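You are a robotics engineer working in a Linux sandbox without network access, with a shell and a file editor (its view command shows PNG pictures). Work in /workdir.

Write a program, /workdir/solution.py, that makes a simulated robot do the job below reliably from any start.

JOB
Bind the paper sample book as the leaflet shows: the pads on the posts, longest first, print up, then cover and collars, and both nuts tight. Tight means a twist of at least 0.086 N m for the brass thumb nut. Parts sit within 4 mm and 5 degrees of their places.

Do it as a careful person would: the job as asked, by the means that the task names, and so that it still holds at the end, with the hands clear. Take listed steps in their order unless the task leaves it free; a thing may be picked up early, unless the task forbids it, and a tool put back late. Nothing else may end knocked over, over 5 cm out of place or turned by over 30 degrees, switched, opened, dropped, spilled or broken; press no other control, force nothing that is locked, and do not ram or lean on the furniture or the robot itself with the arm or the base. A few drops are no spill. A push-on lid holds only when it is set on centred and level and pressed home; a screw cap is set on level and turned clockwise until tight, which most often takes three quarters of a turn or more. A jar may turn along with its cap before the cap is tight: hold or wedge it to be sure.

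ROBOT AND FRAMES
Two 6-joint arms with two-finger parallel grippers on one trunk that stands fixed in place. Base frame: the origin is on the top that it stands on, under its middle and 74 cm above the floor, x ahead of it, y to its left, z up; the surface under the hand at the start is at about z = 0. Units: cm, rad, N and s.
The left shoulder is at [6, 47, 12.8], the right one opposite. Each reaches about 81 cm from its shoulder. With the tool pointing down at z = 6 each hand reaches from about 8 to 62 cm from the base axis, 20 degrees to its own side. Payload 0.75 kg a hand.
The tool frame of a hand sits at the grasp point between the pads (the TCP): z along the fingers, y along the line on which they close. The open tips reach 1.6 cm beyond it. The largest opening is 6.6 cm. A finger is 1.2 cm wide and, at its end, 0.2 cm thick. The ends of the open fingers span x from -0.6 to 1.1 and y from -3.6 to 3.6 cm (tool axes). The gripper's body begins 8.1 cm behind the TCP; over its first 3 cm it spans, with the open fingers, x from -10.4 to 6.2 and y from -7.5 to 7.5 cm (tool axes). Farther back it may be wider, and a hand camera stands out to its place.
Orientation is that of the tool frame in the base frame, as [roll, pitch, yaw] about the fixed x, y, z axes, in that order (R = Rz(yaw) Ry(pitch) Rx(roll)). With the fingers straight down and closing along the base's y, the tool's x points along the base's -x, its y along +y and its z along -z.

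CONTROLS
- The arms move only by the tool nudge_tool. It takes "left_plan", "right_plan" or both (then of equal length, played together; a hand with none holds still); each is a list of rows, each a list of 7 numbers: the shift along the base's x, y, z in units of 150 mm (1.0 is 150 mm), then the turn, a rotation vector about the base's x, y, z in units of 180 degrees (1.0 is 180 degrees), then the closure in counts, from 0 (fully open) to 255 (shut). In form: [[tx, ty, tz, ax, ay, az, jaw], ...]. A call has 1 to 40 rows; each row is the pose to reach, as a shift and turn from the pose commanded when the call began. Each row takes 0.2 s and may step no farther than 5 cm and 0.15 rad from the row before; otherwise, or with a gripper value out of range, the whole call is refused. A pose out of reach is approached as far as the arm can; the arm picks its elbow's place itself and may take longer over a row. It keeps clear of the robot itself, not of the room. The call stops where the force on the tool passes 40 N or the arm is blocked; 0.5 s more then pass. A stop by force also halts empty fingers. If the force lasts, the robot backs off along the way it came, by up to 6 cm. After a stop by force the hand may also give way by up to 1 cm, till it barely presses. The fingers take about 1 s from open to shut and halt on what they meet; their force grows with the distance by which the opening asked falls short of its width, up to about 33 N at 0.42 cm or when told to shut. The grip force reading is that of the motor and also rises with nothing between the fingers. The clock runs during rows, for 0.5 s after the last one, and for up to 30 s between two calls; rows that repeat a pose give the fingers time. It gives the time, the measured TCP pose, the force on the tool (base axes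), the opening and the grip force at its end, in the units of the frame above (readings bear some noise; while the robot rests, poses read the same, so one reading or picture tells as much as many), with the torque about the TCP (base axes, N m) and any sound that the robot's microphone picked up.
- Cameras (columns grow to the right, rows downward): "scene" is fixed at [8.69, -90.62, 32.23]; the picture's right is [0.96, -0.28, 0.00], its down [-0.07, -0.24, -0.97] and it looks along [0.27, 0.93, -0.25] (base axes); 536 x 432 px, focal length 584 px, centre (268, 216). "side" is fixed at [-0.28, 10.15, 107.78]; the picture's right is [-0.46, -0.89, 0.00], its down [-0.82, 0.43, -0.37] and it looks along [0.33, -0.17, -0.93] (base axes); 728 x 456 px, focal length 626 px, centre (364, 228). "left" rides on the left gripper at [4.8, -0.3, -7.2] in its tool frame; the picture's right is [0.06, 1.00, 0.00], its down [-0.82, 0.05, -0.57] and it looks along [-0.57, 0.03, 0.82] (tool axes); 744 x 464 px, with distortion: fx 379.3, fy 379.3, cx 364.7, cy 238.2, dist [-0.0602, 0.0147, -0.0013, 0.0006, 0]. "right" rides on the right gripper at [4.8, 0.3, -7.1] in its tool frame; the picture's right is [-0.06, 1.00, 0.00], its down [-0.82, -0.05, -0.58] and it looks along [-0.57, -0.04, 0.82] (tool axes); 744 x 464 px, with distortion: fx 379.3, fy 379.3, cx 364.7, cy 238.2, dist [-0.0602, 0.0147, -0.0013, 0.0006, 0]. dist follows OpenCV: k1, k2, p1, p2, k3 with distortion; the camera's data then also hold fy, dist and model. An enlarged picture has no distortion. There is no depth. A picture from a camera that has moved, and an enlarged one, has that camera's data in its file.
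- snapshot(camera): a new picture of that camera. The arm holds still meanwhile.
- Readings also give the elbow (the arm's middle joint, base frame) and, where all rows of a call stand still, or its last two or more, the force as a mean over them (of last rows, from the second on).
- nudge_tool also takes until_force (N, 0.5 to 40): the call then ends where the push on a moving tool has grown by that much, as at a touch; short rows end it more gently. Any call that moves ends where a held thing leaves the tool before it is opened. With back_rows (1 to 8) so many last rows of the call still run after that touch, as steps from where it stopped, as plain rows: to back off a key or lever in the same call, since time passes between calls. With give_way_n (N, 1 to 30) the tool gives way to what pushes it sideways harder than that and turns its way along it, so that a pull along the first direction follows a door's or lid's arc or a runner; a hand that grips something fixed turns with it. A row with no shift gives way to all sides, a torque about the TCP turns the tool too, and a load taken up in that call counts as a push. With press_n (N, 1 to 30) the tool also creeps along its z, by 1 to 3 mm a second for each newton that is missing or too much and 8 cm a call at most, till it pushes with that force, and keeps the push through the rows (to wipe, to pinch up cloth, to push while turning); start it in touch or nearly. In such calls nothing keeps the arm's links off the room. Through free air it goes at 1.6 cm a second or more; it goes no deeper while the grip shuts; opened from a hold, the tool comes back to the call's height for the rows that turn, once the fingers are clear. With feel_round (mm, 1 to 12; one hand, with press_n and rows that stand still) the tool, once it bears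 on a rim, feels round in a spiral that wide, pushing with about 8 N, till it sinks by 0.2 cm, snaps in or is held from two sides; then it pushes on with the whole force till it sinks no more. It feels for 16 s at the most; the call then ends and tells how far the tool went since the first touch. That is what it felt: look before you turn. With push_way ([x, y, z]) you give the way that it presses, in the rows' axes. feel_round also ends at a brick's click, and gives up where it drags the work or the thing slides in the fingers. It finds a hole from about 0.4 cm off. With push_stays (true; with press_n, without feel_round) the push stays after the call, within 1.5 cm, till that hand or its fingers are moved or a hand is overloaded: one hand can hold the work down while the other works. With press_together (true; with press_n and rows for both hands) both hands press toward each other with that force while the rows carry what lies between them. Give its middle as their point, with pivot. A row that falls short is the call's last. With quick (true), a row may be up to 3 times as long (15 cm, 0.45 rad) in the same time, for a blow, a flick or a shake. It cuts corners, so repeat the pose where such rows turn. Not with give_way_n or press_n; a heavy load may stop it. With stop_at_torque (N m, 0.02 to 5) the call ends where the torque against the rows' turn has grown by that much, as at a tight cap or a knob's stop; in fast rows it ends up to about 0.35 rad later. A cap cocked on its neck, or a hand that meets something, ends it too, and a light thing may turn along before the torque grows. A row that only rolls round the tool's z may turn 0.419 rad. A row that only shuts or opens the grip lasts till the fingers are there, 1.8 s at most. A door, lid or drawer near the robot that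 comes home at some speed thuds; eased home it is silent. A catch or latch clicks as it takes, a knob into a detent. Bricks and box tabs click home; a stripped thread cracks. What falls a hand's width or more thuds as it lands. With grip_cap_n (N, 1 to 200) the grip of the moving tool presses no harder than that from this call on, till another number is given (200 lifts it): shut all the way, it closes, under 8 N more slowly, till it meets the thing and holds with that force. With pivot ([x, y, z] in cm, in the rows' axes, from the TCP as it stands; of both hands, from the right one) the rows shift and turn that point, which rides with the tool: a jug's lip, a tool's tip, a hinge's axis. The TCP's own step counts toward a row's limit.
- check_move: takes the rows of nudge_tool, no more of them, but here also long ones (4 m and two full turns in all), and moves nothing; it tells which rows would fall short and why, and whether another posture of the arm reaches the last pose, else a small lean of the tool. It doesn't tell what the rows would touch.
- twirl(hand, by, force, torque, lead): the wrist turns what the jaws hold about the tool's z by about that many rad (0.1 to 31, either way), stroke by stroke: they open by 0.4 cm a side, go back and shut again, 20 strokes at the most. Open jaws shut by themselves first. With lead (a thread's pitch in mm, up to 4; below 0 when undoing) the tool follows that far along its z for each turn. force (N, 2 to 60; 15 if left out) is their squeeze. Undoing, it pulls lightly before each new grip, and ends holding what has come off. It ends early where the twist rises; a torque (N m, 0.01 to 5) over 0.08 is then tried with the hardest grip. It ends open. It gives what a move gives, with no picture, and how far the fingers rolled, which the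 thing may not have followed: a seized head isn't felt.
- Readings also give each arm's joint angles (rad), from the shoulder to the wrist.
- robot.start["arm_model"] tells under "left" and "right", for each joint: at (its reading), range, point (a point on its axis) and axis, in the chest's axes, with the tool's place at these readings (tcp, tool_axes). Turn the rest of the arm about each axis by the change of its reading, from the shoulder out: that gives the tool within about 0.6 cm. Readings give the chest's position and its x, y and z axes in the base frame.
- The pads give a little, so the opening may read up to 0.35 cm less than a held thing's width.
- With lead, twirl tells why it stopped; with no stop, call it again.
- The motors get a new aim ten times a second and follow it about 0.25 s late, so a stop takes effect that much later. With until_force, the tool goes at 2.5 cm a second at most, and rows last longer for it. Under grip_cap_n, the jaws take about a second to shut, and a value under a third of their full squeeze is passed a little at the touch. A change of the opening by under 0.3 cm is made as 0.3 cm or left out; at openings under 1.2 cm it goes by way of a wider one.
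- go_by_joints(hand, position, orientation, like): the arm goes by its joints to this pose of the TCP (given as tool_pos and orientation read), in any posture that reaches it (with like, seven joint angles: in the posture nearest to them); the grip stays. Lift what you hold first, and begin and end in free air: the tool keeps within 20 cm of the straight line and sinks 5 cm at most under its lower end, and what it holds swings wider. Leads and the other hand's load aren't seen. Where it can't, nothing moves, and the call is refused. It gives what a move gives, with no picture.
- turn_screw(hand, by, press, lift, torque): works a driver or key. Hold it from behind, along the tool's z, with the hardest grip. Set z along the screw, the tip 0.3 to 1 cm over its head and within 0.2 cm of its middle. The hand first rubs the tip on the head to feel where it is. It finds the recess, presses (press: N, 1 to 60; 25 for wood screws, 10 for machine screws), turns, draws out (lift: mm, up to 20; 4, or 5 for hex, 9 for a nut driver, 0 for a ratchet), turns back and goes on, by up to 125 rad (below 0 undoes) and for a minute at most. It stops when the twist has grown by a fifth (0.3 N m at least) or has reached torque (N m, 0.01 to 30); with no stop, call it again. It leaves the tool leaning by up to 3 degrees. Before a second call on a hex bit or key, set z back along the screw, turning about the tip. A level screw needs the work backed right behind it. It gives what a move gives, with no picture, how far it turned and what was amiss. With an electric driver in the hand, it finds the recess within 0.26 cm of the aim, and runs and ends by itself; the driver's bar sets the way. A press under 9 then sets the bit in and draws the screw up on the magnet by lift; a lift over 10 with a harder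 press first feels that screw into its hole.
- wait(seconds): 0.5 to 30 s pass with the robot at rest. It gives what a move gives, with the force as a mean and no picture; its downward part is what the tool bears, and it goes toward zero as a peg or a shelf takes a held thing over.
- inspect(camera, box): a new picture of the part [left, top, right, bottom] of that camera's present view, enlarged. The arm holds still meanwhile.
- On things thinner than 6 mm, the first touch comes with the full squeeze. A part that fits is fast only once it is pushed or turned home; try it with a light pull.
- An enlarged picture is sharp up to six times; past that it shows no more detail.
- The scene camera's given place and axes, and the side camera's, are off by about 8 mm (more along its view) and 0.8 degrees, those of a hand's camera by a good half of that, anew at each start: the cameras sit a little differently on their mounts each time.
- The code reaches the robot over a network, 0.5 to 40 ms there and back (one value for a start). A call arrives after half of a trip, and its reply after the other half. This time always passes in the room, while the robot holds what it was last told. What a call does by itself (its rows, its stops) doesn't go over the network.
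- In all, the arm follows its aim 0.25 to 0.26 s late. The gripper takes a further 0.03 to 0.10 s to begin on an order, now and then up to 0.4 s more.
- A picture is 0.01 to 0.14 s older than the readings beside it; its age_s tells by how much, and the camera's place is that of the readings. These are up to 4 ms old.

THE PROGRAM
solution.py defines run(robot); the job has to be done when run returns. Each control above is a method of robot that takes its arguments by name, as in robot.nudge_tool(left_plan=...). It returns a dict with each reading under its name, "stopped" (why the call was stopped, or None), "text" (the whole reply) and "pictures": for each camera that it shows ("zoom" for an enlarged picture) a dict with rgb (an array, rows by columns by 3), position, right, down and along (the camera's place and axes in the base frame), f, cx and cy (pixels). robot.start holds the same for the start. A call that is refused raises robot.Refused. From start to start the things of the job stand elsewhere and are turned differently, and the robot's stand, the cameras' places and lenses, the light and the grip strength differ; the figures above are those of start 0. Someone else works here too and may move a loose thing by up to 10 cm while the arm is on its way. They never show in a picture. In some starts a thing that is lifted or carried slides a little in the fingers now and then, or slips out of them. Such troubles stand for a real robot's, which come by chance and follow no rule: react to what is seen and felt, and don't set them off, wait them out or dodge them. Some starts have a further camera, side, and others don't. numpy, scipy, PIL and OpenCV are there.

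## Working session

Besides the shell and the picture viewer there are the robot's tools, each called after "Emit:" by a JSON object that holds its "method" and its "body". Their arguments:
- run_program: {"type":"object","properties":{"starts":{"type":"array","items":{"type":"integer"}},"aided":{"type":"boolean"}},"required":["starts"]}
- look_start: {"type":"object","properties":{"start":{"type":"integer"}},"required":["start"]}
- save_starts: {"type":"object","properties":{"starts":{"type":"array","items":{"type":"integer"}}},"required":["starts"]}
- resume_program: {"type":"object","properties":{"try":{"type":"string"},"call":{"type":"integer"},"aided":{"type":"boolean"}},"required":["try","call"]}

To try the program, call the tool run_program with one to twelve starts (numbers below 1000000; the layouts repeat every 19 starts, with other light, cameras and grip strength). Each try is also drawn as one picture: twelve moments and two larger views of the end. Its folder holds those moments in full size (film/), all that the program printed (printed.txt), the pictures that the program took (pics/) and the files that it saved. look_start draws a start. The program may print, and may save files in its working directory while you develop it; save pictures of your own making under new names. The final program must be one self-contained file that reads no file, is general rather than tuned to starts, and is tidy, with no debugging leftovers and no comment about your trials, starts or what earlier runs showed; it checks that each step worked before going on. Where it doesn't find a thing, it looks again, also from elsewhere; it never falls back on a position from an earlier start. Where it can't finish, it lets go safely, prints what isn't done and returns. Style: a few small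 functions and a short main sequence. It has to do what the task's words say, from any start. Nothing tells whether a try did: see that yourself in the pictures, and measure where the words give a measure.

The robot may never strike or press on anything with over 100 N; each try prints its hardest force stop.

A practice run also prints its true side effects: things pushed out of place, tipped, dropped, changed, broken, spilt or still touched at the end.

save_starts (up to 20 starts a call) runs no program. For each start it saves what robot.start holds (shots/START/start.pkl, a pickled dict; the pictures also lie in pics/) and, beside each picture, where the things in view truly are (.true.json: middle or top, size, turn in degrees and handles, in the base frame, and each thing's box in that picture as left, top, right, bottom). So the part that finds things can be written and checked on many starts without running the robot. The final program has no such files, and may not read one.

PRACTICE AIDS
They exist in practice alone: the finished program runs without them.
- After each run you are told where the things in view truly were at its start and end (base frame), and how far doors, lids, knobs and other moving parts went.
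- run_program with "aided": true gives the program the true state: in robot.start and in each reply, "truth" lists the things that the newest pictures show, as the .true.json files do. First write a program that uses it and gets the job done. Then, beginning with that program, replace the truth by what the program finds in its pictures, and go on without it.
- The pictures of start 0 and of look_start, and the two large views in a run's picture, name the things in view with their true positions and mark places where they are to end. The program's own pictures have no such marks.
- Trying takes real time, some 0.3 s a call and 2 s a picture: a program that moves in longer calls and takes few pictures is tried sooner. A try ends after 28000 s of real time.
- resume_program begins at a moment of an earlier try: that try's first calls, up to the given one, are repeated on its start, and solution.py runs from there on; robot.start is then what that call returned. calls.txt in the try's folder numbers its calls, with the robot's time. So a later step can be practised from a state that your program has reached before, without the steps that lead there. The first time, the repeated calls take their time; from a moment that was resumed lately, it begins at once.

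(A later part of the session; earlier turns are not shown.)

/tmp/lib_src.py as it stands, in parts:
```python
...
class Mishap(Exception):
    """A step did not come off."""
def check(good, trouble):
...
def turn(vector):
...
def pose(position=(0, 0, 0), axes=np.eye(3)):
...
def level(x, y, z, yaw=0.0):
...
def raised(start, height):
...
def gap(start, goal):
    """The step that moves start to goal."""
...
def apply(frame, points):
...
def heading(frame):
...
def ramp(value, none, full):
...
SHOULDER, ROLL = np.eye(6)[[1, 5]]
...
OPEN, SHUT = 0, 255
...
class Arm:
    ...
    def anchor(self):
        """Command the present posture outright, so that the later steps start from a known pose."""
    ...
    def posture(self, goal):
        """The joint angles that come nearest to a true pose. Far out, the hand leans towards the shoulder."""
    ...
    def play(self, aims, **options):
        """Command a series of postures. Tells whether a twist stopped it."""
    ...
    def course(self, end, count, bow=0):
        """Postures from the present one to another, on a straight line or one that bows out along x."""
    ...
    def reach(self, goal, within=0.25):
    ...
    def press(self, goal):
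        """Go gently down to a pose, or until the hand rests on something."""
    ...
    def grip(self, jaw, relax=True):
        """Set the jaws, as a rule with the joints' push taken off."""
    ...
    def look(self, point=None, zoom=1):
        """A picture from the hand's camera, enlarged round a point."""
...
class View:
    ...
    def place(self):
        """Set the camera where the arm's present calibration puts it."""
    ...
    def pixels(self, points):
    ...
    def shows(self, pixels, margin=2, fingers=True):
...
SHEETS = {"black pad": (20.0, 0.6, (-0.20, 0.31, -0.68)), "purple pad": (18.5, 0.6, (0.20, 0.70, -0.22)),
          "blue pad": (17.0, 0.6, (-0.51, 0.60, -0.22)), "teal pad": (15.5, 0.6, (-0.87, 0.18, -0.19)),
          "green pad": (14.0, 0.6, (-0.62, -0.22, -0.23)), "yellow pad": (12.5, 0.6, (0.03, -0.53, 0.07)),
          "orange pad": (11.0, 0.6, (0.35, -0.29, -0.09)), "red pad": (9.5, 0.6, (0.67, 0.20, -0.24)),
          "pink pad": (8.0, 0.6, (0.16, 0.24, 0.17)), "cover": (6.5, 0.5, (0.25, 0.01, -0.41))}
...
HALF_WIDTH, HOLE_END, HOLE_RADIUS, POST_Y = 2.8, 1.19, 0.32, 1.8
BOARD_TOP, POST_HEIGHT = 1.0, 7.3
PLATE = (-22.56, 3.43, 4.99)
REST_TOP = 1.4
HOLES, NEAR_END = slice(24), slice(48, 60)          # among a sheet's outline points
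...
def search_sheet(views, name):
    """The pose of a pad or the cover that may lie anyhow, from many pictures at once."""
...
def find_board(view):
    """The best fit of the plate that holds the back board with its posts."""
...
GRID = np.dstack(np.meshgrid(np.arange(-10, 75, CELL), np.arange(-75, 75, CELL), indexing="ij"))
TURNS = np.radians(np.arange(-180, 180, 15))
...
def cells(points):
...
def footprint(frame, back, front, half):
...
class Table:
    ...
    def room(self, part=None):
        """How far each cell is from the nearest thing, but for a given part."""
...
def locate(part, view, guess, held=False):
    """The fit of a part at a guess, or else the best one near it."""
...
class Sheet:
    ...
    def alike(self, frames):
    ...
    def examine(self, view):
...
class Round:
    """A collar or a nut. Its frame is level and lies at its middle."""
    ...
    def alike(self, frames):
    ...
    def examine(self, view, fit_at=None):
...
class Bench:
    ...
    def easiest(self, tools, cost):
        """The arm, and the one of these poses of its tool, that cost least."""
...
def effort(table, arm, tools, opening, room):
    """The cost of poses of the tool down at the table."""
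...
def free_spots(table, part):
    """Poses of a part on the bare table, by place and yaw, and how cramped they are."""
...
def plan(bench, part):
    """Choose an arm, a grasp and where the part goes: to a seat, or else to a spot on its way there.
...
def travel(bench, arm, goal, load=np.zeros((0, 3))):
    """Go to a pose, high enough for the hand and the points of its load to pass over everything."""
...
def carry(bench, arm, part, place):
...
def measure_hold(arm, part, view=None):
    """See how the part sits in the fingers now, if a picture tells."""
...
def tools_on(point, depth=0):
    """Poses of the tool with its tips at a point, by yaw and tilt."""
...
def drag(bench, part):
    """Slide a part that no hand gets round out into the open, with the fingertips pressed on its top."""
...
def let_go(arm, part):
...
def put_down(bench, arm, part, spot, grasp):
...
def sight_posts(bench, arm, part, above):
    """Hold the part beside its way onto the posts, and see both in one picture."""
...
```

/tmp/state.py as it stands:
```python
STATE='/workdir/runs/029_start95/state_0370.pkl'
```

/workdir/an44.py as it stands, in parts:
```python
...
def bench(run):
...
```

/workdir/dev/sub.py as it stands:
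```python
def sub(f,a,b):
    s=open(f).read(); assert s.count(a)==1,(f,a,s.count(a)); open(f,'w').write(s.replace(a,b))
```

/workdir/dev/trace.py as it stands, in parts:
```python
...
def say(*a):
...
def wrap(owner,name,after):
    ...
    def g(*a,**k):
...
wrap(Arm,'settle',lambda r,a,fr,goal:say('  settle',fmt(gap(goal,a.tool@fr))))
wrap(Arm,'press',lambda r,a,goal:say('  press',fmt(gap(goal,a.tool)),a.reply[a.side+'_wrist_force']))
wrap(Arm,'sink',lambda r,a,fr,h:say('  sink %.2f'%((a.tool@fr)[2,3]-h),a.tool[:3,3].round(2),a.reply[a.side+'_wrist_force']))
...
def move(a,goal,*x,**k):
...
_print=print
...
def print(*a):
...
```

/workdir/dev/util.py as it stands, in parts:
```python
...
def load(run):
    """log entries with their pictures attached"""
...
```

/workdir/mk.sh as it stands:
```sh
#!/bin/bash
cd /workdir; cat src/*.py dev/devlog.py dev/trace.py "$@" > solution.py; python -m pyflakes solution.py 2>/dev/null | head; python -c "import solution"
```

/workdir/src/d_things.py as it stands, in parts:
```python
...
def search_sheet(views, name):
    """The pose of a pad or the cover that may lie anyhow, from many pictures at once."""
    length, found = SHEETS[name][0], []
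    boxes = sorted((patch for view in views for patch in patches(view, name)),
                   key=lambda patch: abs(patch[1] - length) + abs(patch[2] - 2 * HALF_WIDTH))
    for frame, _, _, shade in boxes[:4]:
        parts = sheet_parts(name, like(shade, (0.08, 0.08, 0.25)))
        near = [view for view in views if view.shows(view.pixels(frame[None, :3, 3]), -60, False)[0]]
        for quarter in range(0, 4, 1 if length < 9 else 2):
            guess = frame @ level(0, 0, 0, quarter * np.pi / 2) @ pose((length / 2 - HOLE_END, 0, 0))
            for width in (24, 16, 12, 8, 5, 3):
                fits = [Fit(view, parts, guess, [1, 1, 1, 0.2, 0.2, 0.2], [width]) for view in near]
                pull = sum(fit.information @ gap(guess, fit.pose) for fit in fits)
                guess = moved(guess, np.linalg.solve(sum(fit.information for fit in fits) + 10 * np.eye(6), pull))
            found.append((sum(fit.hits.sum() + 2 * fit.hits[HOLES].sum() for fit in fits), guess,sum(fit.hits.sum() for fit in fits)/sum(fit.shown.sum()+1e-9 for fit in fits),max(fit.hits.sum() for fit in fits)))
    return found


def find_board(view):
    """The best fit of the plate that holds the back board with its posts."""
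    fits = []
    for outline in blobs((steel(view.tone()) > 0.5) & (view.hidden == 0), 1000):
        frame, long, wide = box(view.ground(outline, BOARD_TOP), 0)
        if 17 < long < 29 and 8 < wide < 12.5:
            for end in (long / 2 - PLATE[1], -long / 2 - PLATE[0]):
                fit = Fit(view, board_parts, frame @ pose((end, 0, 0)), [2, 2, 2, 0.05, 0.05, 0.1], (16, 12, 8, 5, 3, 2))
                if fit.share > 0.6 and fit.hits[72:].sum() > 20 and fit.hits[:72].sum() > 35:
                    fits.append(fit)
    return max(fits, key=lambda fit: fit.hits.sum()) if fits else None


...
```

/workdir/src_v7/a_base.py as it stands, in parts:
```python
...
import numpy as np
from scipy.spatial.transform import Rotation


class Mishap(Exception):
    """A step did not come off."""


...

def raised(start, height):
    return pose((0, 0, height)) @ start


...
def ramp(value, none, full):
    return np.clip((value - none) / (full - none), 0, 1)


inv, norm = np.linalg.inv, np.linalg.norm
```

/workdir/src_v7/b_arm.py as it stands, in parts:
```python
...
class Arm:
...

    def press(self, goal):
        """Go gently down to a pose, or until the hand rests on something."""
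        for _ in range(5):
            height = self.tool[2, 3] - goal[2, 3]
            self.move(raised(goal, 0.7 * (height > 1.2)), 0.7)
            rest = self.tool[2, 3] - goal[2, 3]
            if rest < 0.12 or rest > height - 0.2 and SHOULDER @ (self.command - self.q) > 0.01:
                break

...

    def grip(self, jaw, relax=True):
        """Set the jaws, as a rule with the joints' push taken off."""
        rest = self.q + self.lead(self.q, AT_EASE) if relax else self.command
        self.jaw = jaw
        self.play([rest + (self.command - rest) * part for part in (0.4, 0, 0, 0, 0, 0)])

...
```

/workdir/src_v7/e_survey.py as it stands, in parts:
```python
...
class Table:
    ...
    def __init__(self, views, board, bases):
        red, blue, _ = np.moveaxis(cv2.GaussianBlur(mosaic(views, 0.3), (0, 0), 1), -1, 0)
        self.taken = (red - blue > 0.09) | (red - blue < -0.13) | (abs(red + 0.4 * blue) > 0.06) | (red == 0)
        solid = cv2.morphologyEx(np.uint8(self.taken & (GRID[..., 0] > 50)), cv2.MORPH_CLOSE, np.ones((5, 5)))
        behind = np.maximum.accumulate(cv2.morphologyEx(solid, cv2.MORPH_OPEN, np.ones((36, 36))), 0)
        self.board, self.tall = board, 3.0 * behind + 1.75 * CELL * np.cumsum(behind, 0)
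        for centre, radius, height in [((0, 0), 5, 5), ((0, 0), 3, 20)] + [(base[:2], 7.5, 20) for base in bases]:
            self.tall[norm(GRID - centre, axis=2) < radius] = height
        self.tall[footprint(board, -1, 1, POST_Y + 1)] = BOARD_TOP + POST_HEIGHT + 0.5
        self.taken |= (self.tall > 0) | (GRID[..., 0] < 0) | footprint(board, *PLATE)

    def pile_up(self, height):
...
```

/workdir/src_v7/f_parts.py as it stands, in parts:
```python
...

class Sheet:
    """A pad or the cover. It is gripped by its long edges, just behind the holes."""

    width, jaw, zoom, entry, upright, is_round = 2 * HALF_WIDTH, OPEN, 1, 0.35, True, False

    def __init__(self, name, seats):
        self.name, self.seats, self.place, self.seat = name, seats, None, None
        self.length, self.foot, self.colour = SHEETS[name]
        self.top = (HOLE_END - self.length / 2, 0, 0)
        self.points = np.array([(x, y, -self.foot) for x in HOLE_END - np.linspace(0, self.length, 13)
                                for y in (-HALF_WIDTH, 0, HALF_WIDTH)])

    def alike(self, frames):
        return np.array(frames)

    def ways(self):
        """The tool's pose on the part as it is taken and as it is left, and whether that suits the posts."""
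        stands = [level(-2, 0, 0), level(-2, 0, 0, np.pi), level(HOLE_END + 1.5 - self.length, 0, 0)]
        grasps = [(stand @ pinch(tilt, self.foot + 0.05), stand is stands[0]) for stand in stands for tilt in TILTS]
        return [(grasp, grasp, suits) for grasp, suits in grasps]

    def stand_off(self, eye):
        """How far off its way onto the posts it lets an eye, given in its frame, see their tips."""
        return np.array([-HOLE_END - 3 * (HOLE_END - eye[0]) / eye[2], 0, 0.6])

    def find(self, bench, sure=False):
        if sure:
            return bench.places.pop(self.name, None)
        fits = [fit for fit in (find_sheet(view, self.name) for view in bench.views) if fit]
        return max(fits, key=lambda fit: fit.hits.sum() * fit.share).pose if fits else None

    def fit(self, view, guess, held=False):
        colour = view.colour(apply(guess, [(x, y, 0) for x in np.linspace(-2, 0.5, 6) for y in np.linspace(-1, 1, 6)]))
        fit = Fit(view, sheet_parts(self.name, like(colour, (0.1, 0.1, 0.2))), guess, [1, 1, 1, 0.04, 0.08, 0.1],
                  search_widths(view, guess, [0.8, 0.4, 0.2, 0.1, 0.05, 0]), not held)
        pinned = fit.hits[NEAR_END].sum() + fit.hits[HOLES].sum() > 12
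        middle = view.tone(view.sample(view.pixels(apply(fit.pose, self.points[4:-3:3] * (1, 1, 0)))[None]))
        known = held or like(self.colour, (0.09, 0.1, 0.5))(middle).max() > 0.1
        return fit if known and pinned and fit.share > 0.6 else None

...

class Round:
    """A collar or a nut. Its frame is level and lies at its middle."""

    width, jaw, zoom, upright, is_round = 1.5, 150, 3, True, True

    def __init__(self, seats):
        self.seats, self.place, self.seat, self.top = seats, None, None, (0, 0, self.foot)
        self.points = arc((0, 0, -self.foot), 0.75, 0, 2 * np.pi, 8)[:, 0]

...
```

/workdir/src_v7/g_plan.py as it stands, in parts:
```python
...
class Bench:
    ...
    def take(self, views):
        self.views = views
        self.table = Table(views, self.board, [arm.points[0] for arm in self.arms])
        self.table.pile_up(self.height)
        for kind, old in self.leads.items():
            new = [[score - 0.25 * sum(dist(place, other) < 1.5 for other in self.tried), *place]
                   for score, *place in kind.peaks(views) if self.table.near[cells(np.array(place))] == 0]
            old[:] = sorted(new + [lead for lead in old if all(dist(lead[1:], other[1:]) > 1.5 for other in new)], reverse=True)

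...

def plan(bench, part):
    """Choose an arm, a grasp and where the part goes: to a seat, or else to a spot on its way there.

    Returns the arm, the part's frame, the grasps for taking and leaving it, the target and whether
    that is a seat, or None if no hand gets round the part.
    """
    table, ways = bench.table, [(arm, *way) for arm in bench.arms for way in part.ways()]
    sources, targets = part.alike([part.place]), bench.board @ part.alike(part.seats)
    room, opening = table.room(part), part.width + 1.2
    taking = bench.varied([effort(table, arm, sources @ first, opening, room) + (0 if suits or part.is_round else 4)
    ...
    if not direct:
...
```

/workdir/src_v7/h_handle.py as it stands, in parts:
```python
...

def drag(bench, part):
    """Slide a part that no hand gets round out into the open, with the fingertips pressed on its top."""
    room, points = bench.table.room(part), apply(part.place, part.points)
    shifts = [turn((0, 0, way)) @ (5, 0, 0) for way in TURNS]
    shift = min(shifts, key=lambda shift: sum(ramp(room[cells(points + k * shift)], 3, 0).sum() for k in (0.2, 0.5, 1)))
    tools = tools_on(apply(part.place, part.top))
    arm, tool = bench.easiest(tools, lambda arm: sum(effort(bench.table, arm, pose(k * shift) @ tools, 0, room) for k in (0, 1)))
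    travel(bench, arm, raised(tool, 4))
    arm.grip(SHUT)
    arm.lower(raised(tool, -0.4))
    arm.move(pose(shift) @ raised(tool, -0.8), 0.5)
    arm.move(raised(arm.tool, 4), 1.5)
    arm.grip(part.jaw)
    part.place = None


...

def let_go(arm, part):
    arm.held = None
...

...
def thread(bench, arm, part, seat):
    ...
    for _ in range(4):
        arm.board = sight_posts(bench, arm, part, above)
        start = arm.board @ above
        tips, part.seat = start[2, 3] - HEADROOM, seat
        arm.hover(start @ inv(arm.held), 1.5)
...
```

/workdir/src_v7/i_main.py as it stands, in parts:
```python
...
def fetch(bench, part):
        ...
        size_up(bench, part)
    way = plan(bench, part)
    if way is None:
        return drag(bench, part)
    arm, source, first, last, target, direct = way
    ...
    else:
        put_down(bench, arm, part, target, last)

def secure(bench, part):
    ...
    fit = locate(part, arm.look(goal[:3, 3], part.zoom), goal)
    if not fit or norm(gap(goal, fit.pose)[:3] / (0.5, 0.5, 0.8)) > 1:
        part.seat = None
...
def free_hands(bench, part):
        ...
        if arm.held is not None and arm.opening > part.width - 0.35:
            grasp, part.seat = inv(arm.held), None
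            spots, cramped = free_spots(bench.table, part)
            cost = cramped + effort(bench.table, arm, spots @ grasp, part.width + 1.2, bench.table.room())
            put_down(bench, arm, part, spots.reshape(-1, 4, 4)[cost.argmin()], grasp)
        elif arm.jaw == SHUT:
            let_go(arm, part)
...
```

```bash
cd /workdir; cat > ed5.py <<'EOF'
import sys;sys.path.insert(0,'dev')
from sub import sub
def between(f,a,b,new):
    s=open(f).read();i=s.index(a);j=s.index(b,i);open(f,'w').write(s[:i]+new+s[j:])
A,B,C,D,E,F,G,H,I=['src/'+n+'.py' for n in 'a_base b_arm c_view d_things e_survey f_parts g_plan h_handle i_main'.split()]
between(D,"            found.append((sum(fit.hits.sum()","def find_board(view):",'''            shown, hits, holes = np.sum([(fit.shown.sum(), fit.hits.sum(), fit.hits[HOLES].sum()) for fit in fits], 0)
            if hits > 0.56 * shown + 10:
                found.append((hits + 2 * holes, guess))
    return max(found, key=lambda entry: entry[0])[1] if found else None


''')
sub(D,"""        near = [view for view in views if view.shows(view.pixels(frame[None, :3, 3]), -60, False)[0]]
""","""        near = [view for view in views if view.shows(view.pixels(frame[None, :3, 3]), -60, False)[0]]
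""")
sub(A,'''def raised(start, height):
    return pose((0, 0, height)) @ start
''','''def raised(start, height, up=UP):
    return pose(height * up) @ start
''')
sub(A,'''from scipy.spatial.transform import Rotation

''','''from scipy.spatial.transform import Rotation

inv, norm = np.linalg.inv, np.linalg.norm
UP = np.array([0, 0, 1.0])

''')
sub(A,'''

inv, norm = np.linalg.inv, np.linalg.norm
''' if False else '''    return np.clip((value - none) / (full - none), 0, 1)


inv, norm = np.linalg.inv, np.linalg.norm
''','''    return np.clip((value - none) / (full - none), 0, 1)
''')
between(B,"    def press(self, goal):","    def grip(self",'''    def press(self, goal, up=UP):
        """Go gently down to a pose, or until the hand rests on something. Returns how far above it that is."""
        for _ in range(5):
            height = up @ gap(goal, self.tool)[:3]
            self.move(raised(goal, 0.7 * (height > 1.2), up), 0.7)
            rest = up @ gap(goal, self.tool)[:3]
            if rest < 0.12 or rest > height - 0.2 and SHOULDER @ (self.command - self.q) > 0.01:
                break
        return rest

    def lower(self, goal, up=UP):
        """Come down to a pose from above, once more if the joints slip past it."""
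        for _ in range(3):
            self.reach(raised(goal, 1.6, up))
            if self.press(goal, up) > -0.22:
                break

    def wipe(self, shift):
        """Move along what the fingertips rest on, pressing lightly."""
        postures = self.course(self.posture(pose(shift) @ self.tool), 12)
        self.play([*postures + self.command - self.q], press_n=3)
        self.anchor()

''')
sub(E,"""        self.tall[footprint(board, -1, 1, POST_Y + 1)] = BOARD_TOP + POST_HEIGHT + 0.5
        self.taken |= (self.tall > 0) | (GRID[..., 0] < 0) | footprint(board, *PLATE)
""","""        self.tall[footprint(board, *PLATE)] = BOARD_TOP
        self.tall[footprint(board, -1, 1, POST_Y + 1)] = BOARD_TOP + POST_HEIGHT + 0.5
        self.taken |= (self.tall > 0) | (GRID[..., 0] < 0)
""")
sub(G,"if self.table.near[cells(np.array(place))] == 0]","if self.table.near[cells(np.array(place))] <= BOARD_TOP]")
between(F,"        if sure:\n            return bench.places.pop","    def fit(self, view, guess, held=False):\n        colour",'''        return bench.places.pop(self.name, None) if sure else search_sheet(bench.views, self.name)

''')
sub(F,"""    def alike(self, frames):
        return np.array(frames)

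""","""    def alike(self, frames):
        return np.array(frames)

    def handle(self):
        \"\"\"The frame to grip it by: a higher one where the fingers might also catch a pad under it.\"\"\"
        return self.place @ pose((0, 0, 0.28 * (self.place[2, 3] > REST_TOP + 0.85 or self.place[2, 2] < 0.995)))

""")
sub(F,"""    def stand_off(self, eye):
        return np.array([1, 0, 1.6])
""","""    def handle(self):
        return self.place

    def stand_off(self, eye):
        return np.array([1, 0, 1.6])
""")
sub(F,"""        self.name, self.seats, self.place, self.seat = name, seats, None, None
""","""        super().__init__(seats)
        self.name = name
""")
sub(F,"""        self.seats, self.place, self.seat, self.top = seats, None, None, (0, 0, self.foot)
""","""        super().__init__(seats)
        self.top = (0, 0, self.foot)
""")
sub(F,"class Sheet:",'''class Part:
    """A thing that goes onto the posts, at one of its seats on the board."""

    def __init__(self, seats):
        self.seats, self.misses = seats, 0
        self.place = self.grasp = self.seat = None      # where it lies, how it was taken, where it was threaded


class Sheet(Part):''')
sub(F,"class Round:","class Round(Part):")
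sub(G,"part.alike([part.place]), bench","part.alike([part.handle()]), bench")
between(H,"    shifts = [turn((0, 0, way)) @ (5","def let_go(arm, part):",'''    shifts = [turn((0, 0, way)) @ (4, 0, 0) for way in TURNS]
    shift = min(shifts, key=lambda shift: sum(ramp(room[cells(points + k * shift)], 3, 0).sum() for k in (0.3, 1, 2)))
    tools = tools_on(apply(part.place, part.top))
    arm, tool = bench.easiest(tools, lambda arm: sum(effort(bench.table, arm, pose(k * shift) @ tools, 0, room) for k in (0, 1)))
    travel(bench, arm, raised(tool, 4))
    arm.grip(SHUT)
    arm.lower(raised(tool, -0.3))
    arm.wipe(shift)
    arm.move(raised(arm.tool, 4), 1.5)
    arm.grip(part.jaw)
    part.place, part.misses = None, 0


def pick(bench, arm, part, source, grasp):
    """Take a part, unless it turns out to lie otherwise than planned for."""
    part.place = source
    travel(bench, arm, source @ grasp @ pose((0, 0, -9)))
    arm.grip(part.jaw)
    view = arm.look(source[:3, 3], part.zoom)
    fit = locate(part, view, source) or part.examine(view)
    if fit and norm(gap(source, fit.pose) * [1, 1, 1, 5, 5, 5]) > 2.5:
        part.place = fit.pose
        return False
    if fit:
        arm.move(raised(fit.pose @ grasp, 2, fit.pose[:3, 2]))
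        fit = locate(part, arm.look(fit.pose[:3, 3], part.zoom), fit.pose)
    check(fit, "it is not where it was seen")
    part.place = fit.pose
    arm.lower(part.handle() @ grasp, part.place[:3, 2])
    arm.grip(SHUT)
    if not 0 < part.width - arm.opening < 0.35:
        part.misses += 1
        raise Mishap("the fingers missed it")
    arm.held, part.place, part.grasp = inv(arm.tool) @ part.place, None, grasp
    arm.held[1, 3] = 0
    arm.move(raised(arm.tool, 4), 1.5)
    measure_hold(arm, part)
    return True


''')
sub(H,"""        arm.board = sight_posts(bench, arm, part, above)
""","""        arm.board = sight_posts(bench, arm, part, above)
        check(norm(gap(inv(part.grasp), arm.held)[3:]) < 0.35, "it has turned in the fingers")
""")
sub(I,"""    way = plan(bench, part)
    if way is None:
""","""    way = plan(bench, part)
    if way is None or part.misses > 1:
""")
sub(I,"/ (0.5, 0.5, 0.8)) > 1:","/ (0.5, 0.5, 0.45 + 0.35 * is_nut)) > 1:")
sub(I,"""            grasp, part.seat = inv(arm.held), None
            spots, cramped = free_spots(bench.table, part)
            cost = cramped + effort(bench.table, arm, spots @ grasp, part.width + 1.2, bench.table.room())
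            put_down(bench, arm, part, spots.reshape(-1, 4, 4)[cost.argmin()], grasp)
""","""            (spots, cramped), part.seat = free_spots(bench.table, part), None
            cost = cramped + effort(bench.table, arm, spots @ part.grasp, part.width + 1.2, bench.table.room())
            put_down(bench, arm, part, spots.reshape(-1, 4, 4)[cost.argmin()], part.grasp)
""")
sub('dev/trace.py',"wrap(Arm,'press',lambda r,a,goal:","wrap(Arm,'wipe',lambda r,a,s:say('  wipe',s.round(1),r,a.tool[:3,3].round(2),a.reply[a.side+'_wrist_force']))\nwrap(G,'search_sheet',lambda r,V,n:say('SEARCH',n,r is not None and (r[:3,3].round(1),np.degrees(heading(r)).round(),np.degrees(np.arccos(r[2,2])).round())))\nwrap(Arm,'press',lambda r,a,goal,*x:")
EOF
python ed5.py && ./mk.sh && grep -n "raised(" src/*.py | grep -E "raised\([a-z]+s," 
```

```text
src/g_plan.py:47:    return arm.strain(raised(tools, 1.6)) + 2 * norm(tools[..., :2, 2], axis=-1) + table.risk(tools, opening, room)
src/g_plan.py:71:    over = raised(targets, POST_HEIGHT + BOARD_TOP + part.foot + 0.4 - targets[0, 2, 3])
```

```bash
cd /workdir; cat > dev/many.py <<'EOF'
import glob
COUNT=1
def pickstate(robot):
    best=[]
    for path in STATES:
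        n=int(path[-8:-4]);L=pickle.load(open(os.path.dirname(path)+'/log.pkl','rb'))
        r=[e['rep'] for e in L if e['n']<=n and 'left_tool_pos' in e['rep']][-1]
        best.append((sum(dist(r[k],robot.start[k]) for k in('left_tool_pos','right_tool_pos')),path))
    _print('state',min(best));return min(best)[1]
_main=main
def main(robot):
    global STATE
    STATE=pickstate(robot);_main(robot)
EOF
cat > resm.sh <<'EOF'
#!/bin/bash
# resm.sh states...
cd /workdir; python -c "import sys;print('STATES=',['/workdir/'+s for s in sys.argv[1:]])" "$@" > /tmp/state.py; ./mk.sh /tmp/state.py dev/rest.py dev/many.py
EOF
chmod +x resm.sh; ./resm.sh runs/036_start133/state_0263.pkl runs/036_start143/state_0114.pkl runs/036_start143/state_0370.pkl runs/036_start134/state_0201.pkl runs/036_start151/state_0521.pkl runs/036_start151/state_0280.pkl
```

```text
(no output)
```

Emit:
{"method": "resume_program", "body": {"try": "036_start143", "call": 114, "aided": true}}

```text
start 143: the program ran to its end; ended at 493 s after 173 calls; force stops 1, the hardest at 50 N; side effects: none; picture: runs/037_start143/film.png
truly, at the start (base frame, cm): black sample pad middle [29.7, -47.5, 1.7], turned -92.0 degrees; purple sample pad middle [25.6, 38.4, 1.7], turned -85.0 degrees; blue sample pad middle [27.1, 21.3, 1.7], turned -85.0 degrees; teal sample pad middle [30.3, -30.3, 1.7], turned -92.0 degrees; green sample pad middle [26.3, 29.8, 1.7], turned -85.0 degrees; yellow sample pad middle [30.6, -21.7, 1.7], turned -92.0 degrees; orange sample pad middle [30.0, -38.9, 1.7], turned -92.0 degrees; red sample pad middle [27.8, 12.7, 1.7], turned -85.0 degrees; pink sample pad middle [47.5, 23.7, 1.7], turned -106.0 degrees; leather cover middle [45.2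, 15.4, 1.7], turned -106.0 degrees; steel collar middle [48.2, -1.9, 0.3], turned 160.0 degrees; steel collar middle [38.5, 8.2, 0.3], turned -104.0 degrees; brass thumb nut middle [50.4, -10.3, 0.6], turned -175.0 degrees; brass thumb nut middle [23.7, -12.4, 0.6], turned -66.0 degrees; back board middle [31.3, -5.0, 4.4], turned -90.0 degrees; ribbed rest middle [30.2, -34.6, 0.7], turned -92.0 degrees
truly, at the end (base frame, cm): black sample pad middle [31.7, -5.0, 1.3], turned -90.0 degrees; purple sample pad middle [32.3, -5.0, 1.9], turned -90.0 degrees; blue sample pad middle [33.1, -5.1, 2.5], turned -90.0 degrees; teal sample pad middle [30.3, -30.3, 1.7], turned -92.0 degrees; green sample pad middle [26.3, 29.8, 1.7], turned -85.0 degrees; yellow sample pad middle [30.6, -21.7, 1.7], turned -92.0 degrees; orange sample pad middle [30.0, -38.9, 1.7], turned -92.0 degrees; red sample pad middle [27.8, 12.7, 1.7], turned -85.0 degrees; pink sample pad middle [47.5, 23.7, 1.7], turned -106.0 degrees; leather cover middle [45.2, 15.4, 1.7], turned -106.0 degrees; steel collar middle [48.2, -1.9, 0.3], turned 160.0 degrees; brass thumb nut middle [50.4, -10.3, 0.6], turned -175.0 degrees; brass thumb nut middle [23.7, -12.4, 0.6], turned -66.0 degrees; ribbed rest middle [30.2, -34.6, 0.7], turned -92.0 degrees; ribbed rest middle [26.7, 25.5, 0.7], turned -85.0 degrees; peg board middle [47.0, -27.0, 0.7], turned -90.0 degrees
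state (0.064641016151375, '/workdir/runs/036_start143/state_0114.pkl')
[100] blue pad: stopped in row 4 (right hand): the force on the tool passed its l
[173] left 0
```

Emit:
{"method": "resume_program", "body": {"try": "036_start133", "call": 263, "aided": true}}

```text
start 133: the program ran to its end; ended at 1074 s after 365 calls; force stops 0; side effects: none; picture: runs/038_start133/film.png
truly, at the start (base frame, cm): black sample pad middle [32.1, -36.9, 1.7], turned -86.0 degrees; purple sample pad middle [35.9, 43.1, 1.7], turned -106.0 degrees; blue sample pad middle [31.2, 26.6, 1.7], turned -106.0 degrees; teal sample pad middle [30.9, -19.7, 1.7], turned -86.0 degrees; green sample pad middle [33.5, 34.9, 1.7], turned -106.0 degrees; yellow sample pad middle [30.3, -11.2, 1.7], turned -86.0 degrees; orange sample pad middle [31.5, -28.3, 1.7], turned -86.0 degrees; red sample pad middle [28.8, 18.3, 1.7], turned -106.0 degrees; pink sample pad middle [46.6, 23.0, 1.7], turned -90.0 degrees; leather cover middle [46.7, 14.4, 1.7], turned -90.0 degrees; steel collar middle [46.6, -6.0, 0.3], turned -32.0 degrees; steel collar middle [15.8, -6.3, 0.3], turned -169.0 degrees; brass thumb nut middle [50.4, -6.5, 0.6], turned -52.0 degrees; brass thumb nut middle [41.0, -45.2, 0.6], turned -133.0 degrees; back board middle [31.3, 0.0, 4.4], turned -90.0 degrees; ribbed rest middle [31.2, -24.0, 0.7], turned -86.0 degrees
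truly, at the end (base frame, cm): black sample pad middle [31.7, 0.0, 1.3], turned -90.0 degrees; purple sample pad middle [32.4, 0.0, 1.9], turned -90.0 degrees; blue sample pad middle [33.2, 0.3, 2.5], turned -92.0 degrees; teal sample pad middle [33.9, 0.4, 3.1], turned -92.0 degrees; green sample pad middle [34.7, 0.3, 3.7], turned -92.0 degrees; yellow sample pad middle [35.4, 0.2, 4.3], turned -91.0 degrees; orange sample pad middle [30.6, -4.8, 1.7], turned -92.0 degrees; red sample pad middle [28.8, 18.3, 1.7], turned -106.0 degrees; pink sample pad middle [46.6, 23.0, 1.7], turned -90.0 degrees; leather cover middle [46.7, 14.4, 1.7], turned -90.0 degrees; steel collar middle [46.6, -6.0, 0.3], turned -32.0 degrees; steel collar middle [15.8, -6.3, 0.3], turned -169.0 degrees; brass thumb nut middle [50.4, -6.5, 0.6], turned -52.0 degrees; brass thumb nut middle [41.0, -45.2, 0.6], turned -133.0 degrees; back board middle [31.3, 0.1, 4.4], turned -90.0 degrees; ribbed rest middle [30.0, -24.8, 0.7], turned -86.0 degrees
state (0.032360679774999596, '/workdir/runs/036_start133/state_0263.pkl')
[46] orange pad: the fingers missed it
[92] orange pad: the fingers missed it
stuck
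```

```bash
cd /workdir; cut -c1-170 runs/037_start143/trace.txt | head -60; echo; cut -c1-170 runs/038_start133/trace.txt | head -70
```

```text
[34] SEARCH blue pad (array([34. ,  2.8,  0.6]), np.float64(-1.0), np.float64(1.0))
[34] PLAN FAIL blue pad [34.   2.8  0.6]
[36]   grip 255 0.0 [26.74  3.02  6.04]
[43]   press [ 0.5 -1.5  2.1] [-0.2  0.  -0.1] [-6.8, 14.4, 12.5]
[45]   wipe [-3.9  1.   0. ] None [23.52  3.72  2.16] [1.2, -1.6, 4.3]
[47] DRAG None
[79] SEARCH blue pad (array([31.3,  3.3,  0.6]), np.float64(-1.0), np.float64(1.0))
[79] PLAN blue pad right from [31.3  3.3  0.6] -1.0 tilt 0.0 to [11.  -9.   0.6] 75.0 False
[82]   fit ok 1.00 [-0.1 -0.7  3.2] [-0.1  0.6  0.2] at [31.34  3.19  0.95]
[84]   fit ok 0.99 [-0.   1.1 -0.1] [0.1 0.2 0.1] at [31.34  3.3   0.94]
[90]   press [-0.4  0.6  1.8] [0.2 0.  0. ] [-0.4, 3.6, 12.2]
[91]   grip 255 5.5 [17.07  3.51  2.2 ]
[93]   held ok 1.00 [ 2.3  0.9 -0.6] [0.1 0.4 0.4] at [31.56  3.2   4.71]
[100]   press [0.3 1.1 4.1] [0.8 0.3 0.6] [-1.5, -1.7, -1.3]
[100] PRINT blue pad: stopped in row 4 (right hand): the force on the tool passed its limit at 50 N (the readings are from after the stop); the commanded pose is now the 
[102] STATE 102
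[134] SEARCH blue pad (array([10.7, -8.9,  0.5]), np.float64(75.0), np.float64(2.0))
[134] PLAN blue pad right from [10.7 -8.9  0.5] 75.0 tilt 0.0 to [40.3 -5.3  2.8] -1.0 True
[137]   fit ok 1.00 [-0.3  0.2  5.7] [-1.4 -0.6  0.6] at [10.67 -8.86  1.03]
[139]   fit ok 0.95 [0.  1.1 0.7] [-0.3  0.1 -0. ] at [10.67 -8.75  1.1 ]
[143]   press [-0.3  0.6  1.2] [0.  0.  0.1] [-1.2, -1.8, 17.0]
[144]   grip 255 5.5 [ 10.17 -10.61   2.16]
[146]   held ok 0.91 [0.1 0.7 0.2] [ 0.1 -0.1  0.6] at [10.61 -8.94  5.04]
[148]   posts ok 0.98 [-0.7  0.2  0.2] [ 0. -0. -0.] at [40.49 -5.3   1.25]
[148]   held ok 1.00 [-0.1  0.   0.1] [-0.  -0.3  0. ] at [36.72 -5.27 10.18]
[149]   hover [-1.2  0.6 15. ] [ 1.4 -1.1  0.2]
[152]   sink 0.04 [38.61 -5.15 10.83] [-1.1, -1.5, 1.3]
[161]   settle [-0.2 -0.2  1.1] [ 0.   0.1 -0.1]
[164]   sink -0.17 [38.5  -5.39  9.22] [-6.2, -7.7, -1.5]
[165]   held ok 0.88 [ 0.1 -0.  -0. ] [ 0.2  0.4 -0. ] at [40.48 -5.47  8.12]
[167]   press [-0.2 -0.3  0.5] [-0.3  0.3  0.1] [0.4, 1.6, 2.1]
[172]   fit ok 0.84 [-1.3 -0.9  0.1] [0.4 0.2 0. ] at [40.36 -5.39  3.06]
[173] PRINT left 0

[34] SEARCH orange pad (array([34.8, -4.7,  2.6]), np.float64(1.0), np.float64(47.0))
[34] PLAN orange pad right from [34.8 -4.9  2.8] 1.0 tilt 0.0 to [40.9  0.1  5.2] 0.0 True
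[37]   fit ok 0.94 [-1.1 -0.2 -3.5] [5.  0.8 0.2] at [34.66 -4.88  2.48]
[39]   fit ok 0.95 [ 0.3  0.  -0.3] [ 1.2 -0.3  0.1] at [34.69 -4.87  2.45]
[45]   press [ 7.5 -1.9 17.9] [ 1.9 -1.2 -0.8] [3.5, -0.9, 22.6]
[46]   grip 255 0.0 [33.15 -6.21  4.06]
[46] PRINT orange pad: the fingers missed it
[48] STATE 48
[80] SEARCH orange pad (array([34.8, -4.6,  2.7]), np.float64(1.0), np.float64(46.0))
[80] PLAN orange pad right from [34.8 -4.8  2.9] 1.0 tilt 0.0 to [40.9  0.1  5.2] 0.0 True
[83]   fit ok 0.97 [-0.9 -0.  -4.6] [5.8 1.  0.1] at [34.7  -4.79  2.45]
[85]   fit ok 0.95 [-0.1 -0.1  0.1] [ 1.6 -0.6 -0.2] at [34.69 -4.8   2.46]
[91]   press [ 7.3  1.  16.9] [ 1.7 -0.9 -1.4] [-5.3, -10.1, 29.8]
[92]   grip 255 0.0 [33.47 -5.93  3.75]
[92] PRINT orange pad: the fingers missed it
[94] STATE 94
[126] SEARCH orange pad (array([34.7, -4.7,  2.7]), np.float64(-1.0), np.float64(43.0))
[126] PLAN orange pad right from [34.7 -4.9  2.9] -1.0 tilt 0.0 to [40.9  0.1  5.2] 0.0 True
[128]   grip 255 0.0 [30.57 -4.8   8.33]
[133]   press [ 0.4 -1.9 -0.5] [-0.2 -0.3 -0. ] [2.3, 0.8, 8.0]
[135]   wipe [-2.8 -2.8  0. ] None [27.66 -7.77  2.41] [-1.3, -2.2, -0.3]
[137] DRAG None
[169] SEARCH orange pad (array([34.7, -4.9,  2.4]), np.float64(-2.0), np.float64(41.0))
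[169] PLAN orange pad right from [34.7 -5.1  2.6] -2.0 tilt 12.0 to [ 12.  -10.    0.6] 45.0 False
[172]   fit ok 0.98 [-0.3  1.4 -4.3] [-0.3  0.  -0.1] at [34.62 -4.93  2.14]
[174]   fit ok 0.99 [ 0.5  0.3 -0.1] [-0.2  0.2  0. ] at [34.67 -4.9   2.13]
[181]   press [ 2.4  4.1 10.5] [ 1.3 -0.6 -0.9] [-3.0, -8.2, 25.3]
[182]   grip 255 0.0 [26.98 -4.92  4.32]
[182] PRINT orange pad: the fingers missed it
[184] STATE 184
[216] SEARCH orange pad (array([34.7, -4.9,  2.3]), np.float64(-2.0), np.float64(39.0))
[216] PLAN orange pad right from [34.7 -5.1  2.5] -2.0 tilt 12.0 to [ 12.  -12.    0.6] 45.0 False
[219]   fit ok 0.97 [-0.4  1.4 -3.8] [-0.3 -0.1  0. ] at [34.68 -4.98  2.13]
[221]   fit ok 0.96 [ 0.3  0.4 -0.1] [ 0.3  0.2 -0.1] at [34.71 -4.94  2.12]
[228]   press [ 0.6  3.6 11.9] [ 1.5 -0.7  0.2] [-2.3, -2.1, 25.5]
[229]   grip 255 0.0 [26.88 -5.48  3.49]
[229] PRINT orange pad: the fingers missed it
[231] STATE 231
[263] SEARCH orange pad (array([34.9, -5. ,  2.3]), np.float64(-3.0), np.float64(39.0))
[263] PLAN orange pad right from [34.9 -5.1  2.5] -3.0 tilt 12.0 to [ 20.  -20.    0.6] 30.0 False
[265]   grip 255 0.0 [30.38 -4.85  7.78]
[269]   press [ 0.9 -0.2  3.2] [ 0.5 -0.2 -0.1] [-1.0, -4.2, 15.8]
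[271]   wipe [ 3.5 -2.   0. ] None [33.69 -6.65  2.66] [-2.0, -3.7, -0.8]
[273] DRAG None
[305] SEARCH orange pad (array([35.1, -5. ,  2.2]), np.float64(-2.0), np.float64(36.0))
[305] PLAN orange pad right from [35.1 -5.2  2.4] -2.0 tilt 0.0 to [ 12.  -10.    0.6] 45.0 False
[308]   fit ok 0.96 [-0.2  1.3 -4.4] [-0.3 -0.   0.1] at [35.09 -5.03  1.98]
[310]   fit ok 0.95 [-0.   0.2  0.1] [-0.1 -0.  -0. ] at [35.09 -5.01  1.99]
[317]   press [ 3.4  3.6 11.3] [ 1.5 -0.6 -0.5] [-0.1, -6.9, 24.5]
[318]   grip 255 4.76 [27.02 -5.21  3.54]
[318] PRINT orange pad: the fingers missed it
[320] STATE 320
[352] SEARCH orange pad (array([35.2, -5.1,  2. ]), np.float64(-2.0), np.float64(33.0))
[352] PLAN orange pad right from [35.1 -5.2  2.3] -2.0 tilt 24.0 to [ 20.  -20.    0.6] 30.0 False
[355]   fit ok 0.98 [-0.   1.5 -3.8] [-0.3 -0.   0. ] at [35.15 -5.08  1.9 ]
[357]   fit ok 0.95 [-0.2 -0.1  0.3] [-0.  -0.1 -0. ] at [35.12 -5.09  1.93]
[364]   press [-0.4  4.7  9.3] [ 1.1  0.7 -1.2] [-7.5, -5.9, 25.5]
[365]   grip 255 0.0 [27.61 -5.02  3.94]
[365] PRINT orange pad: the fingers missed it
```

```bash
cd /workdir; cat > ed6.py <<'EOF'
import sys;sys.path.insert(0,'dev')
from sub import sub
def between(f,a,b,new):
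    s=open(f).read();i=s.index(a);j=s.index(b,i);open(f,'w').write(s[:i]+new+s[j:])
A,B,C,D,E,F,G,H,I=['src/'+n+'.py' for n in 'a_base b_arm c_view d_things e_survey f_parts g_plan h_handle i_main'.split()]
between(H,"def drag(bench, part):","def pick(",'''def drag(bench, part):
    """Slide a part that no hand gets round out into the open, with the fingertips pressed on its top."""
    table, up, shift = bench.table, part.place[:3, 2], way_out(bench.table, part)
    tools, room = part.place @ tools_on(part.top), table.room(part)
    arm, tool = bench.easiest(tools, lambda arm: sum(effort(table, arm, pose(k * shift) @ tools, 0, room) for k in (0, 1)))
    travel(bench, arm, raised(tool, 4, up))
    arm.grip(SHUT)
    arm.lower(raised(tool, -0.3, up), up)
    arm.wipe(shift)
    arm.move(raised(arm.tool, 4), 1.5)
    arm.grip(part.jaw)
    part.place, part.misses = None, 0


''')
sub(G,"def plan(bench, part):",'''def way_out(table, part):
    """The shift along the table that takes a part farthest from other things without running into them."""
    shifts = np.array([turn((0, 0, way)) @ (length, 0, 0) for way in TURNS for length in (4, 7)])
    paths = apply(part.place, part.points) + np.multiply.outer(np.linspace(0.2, 1, 5), shifts)[:, :, None]
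    room, tall = table.room(part)[cells(paths)], table.tall[cells(paths)]
    bumps = (room == 0) & (tall == 0) | (tall > paths[..., 2] + 0.6)
    cost = 4 * bumps.mean((0, 2)) + ramp(room[-1], 3, 0).mean(1) + 0.02 * norm(shifts, axis=1)
    return shifts[cost.argmin()]


def plan(bench, part):''')
sub(I,"""    if way is None or part.misses > 1:
""","""    if way is None or part.misses > 1 or abs(part.place[2, 1]) > 0.45:
""")
sub(I,"put_down(bench, arm, part, target, last)","put_down(bench, arm, part, target, last @ inv(first) @ part.grasp)")
sub(H,"""    arm.held, part.place, part.grasp = inv(arm.tool) @ part.place, None, grasp
    arm.held[1, 3] = 0
""","""    arm.held = inv(arm.tool) @ part.place
    arm.held[1, 3] = 0
    part.place, part.grasp = None, inv(arm.held)
""")
sub(B,"self.course(self.posture(pose(shift) @ self.tool), 12)","self.course(self.posture(pose(shift) @ self.tool), int(3 * norm(shift)))")
EOF
python ed6.py; cat > dev/drops2.py <<'EOF'
"""drop pads at awkward places round the stack"""
RNG=[None];DONE=set()
_thread=thread
def thread(bench,arm,part,seat):
    r=arm.robot
    if RNG[0] is None: RNG[0]=np.random.default_rng(int(abs(r.start['left_tool_pos'][0]*1e4+r.start['right_tool_pos'][1]*1e2)))
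    k=list(SHEETS).index(part.name) if part.name in SHEETS else 99
    if k>=LASTPAD or r.n>MAXCALLS: raise SystemError
    if k>=FIRSTPAD and part.name not in DONE:
        DONE.add(part.name);g=RNG[0];side=np.sign(arm.points[0,1])
        spot=bench.board@level(g.uniform(-10,-2.5),side*g.uniform(-2,11),g.uniform(8,9.5),g.uniform(-.25,.25))
        carry(bench,arm,part,spot);arm.held=None;arm.grip(part.jaw)
        raise Mishap('DROP at %s'%(inv(bench.board)@spot)[:3,3].round(1))
    return _thread(bench,arm,part,seat)
FIRSTPAD,LASTPAD,MAXCALLS=2,7,750
EOF
./mk.sh dev/drops2.py
```

```text
(no output)
```

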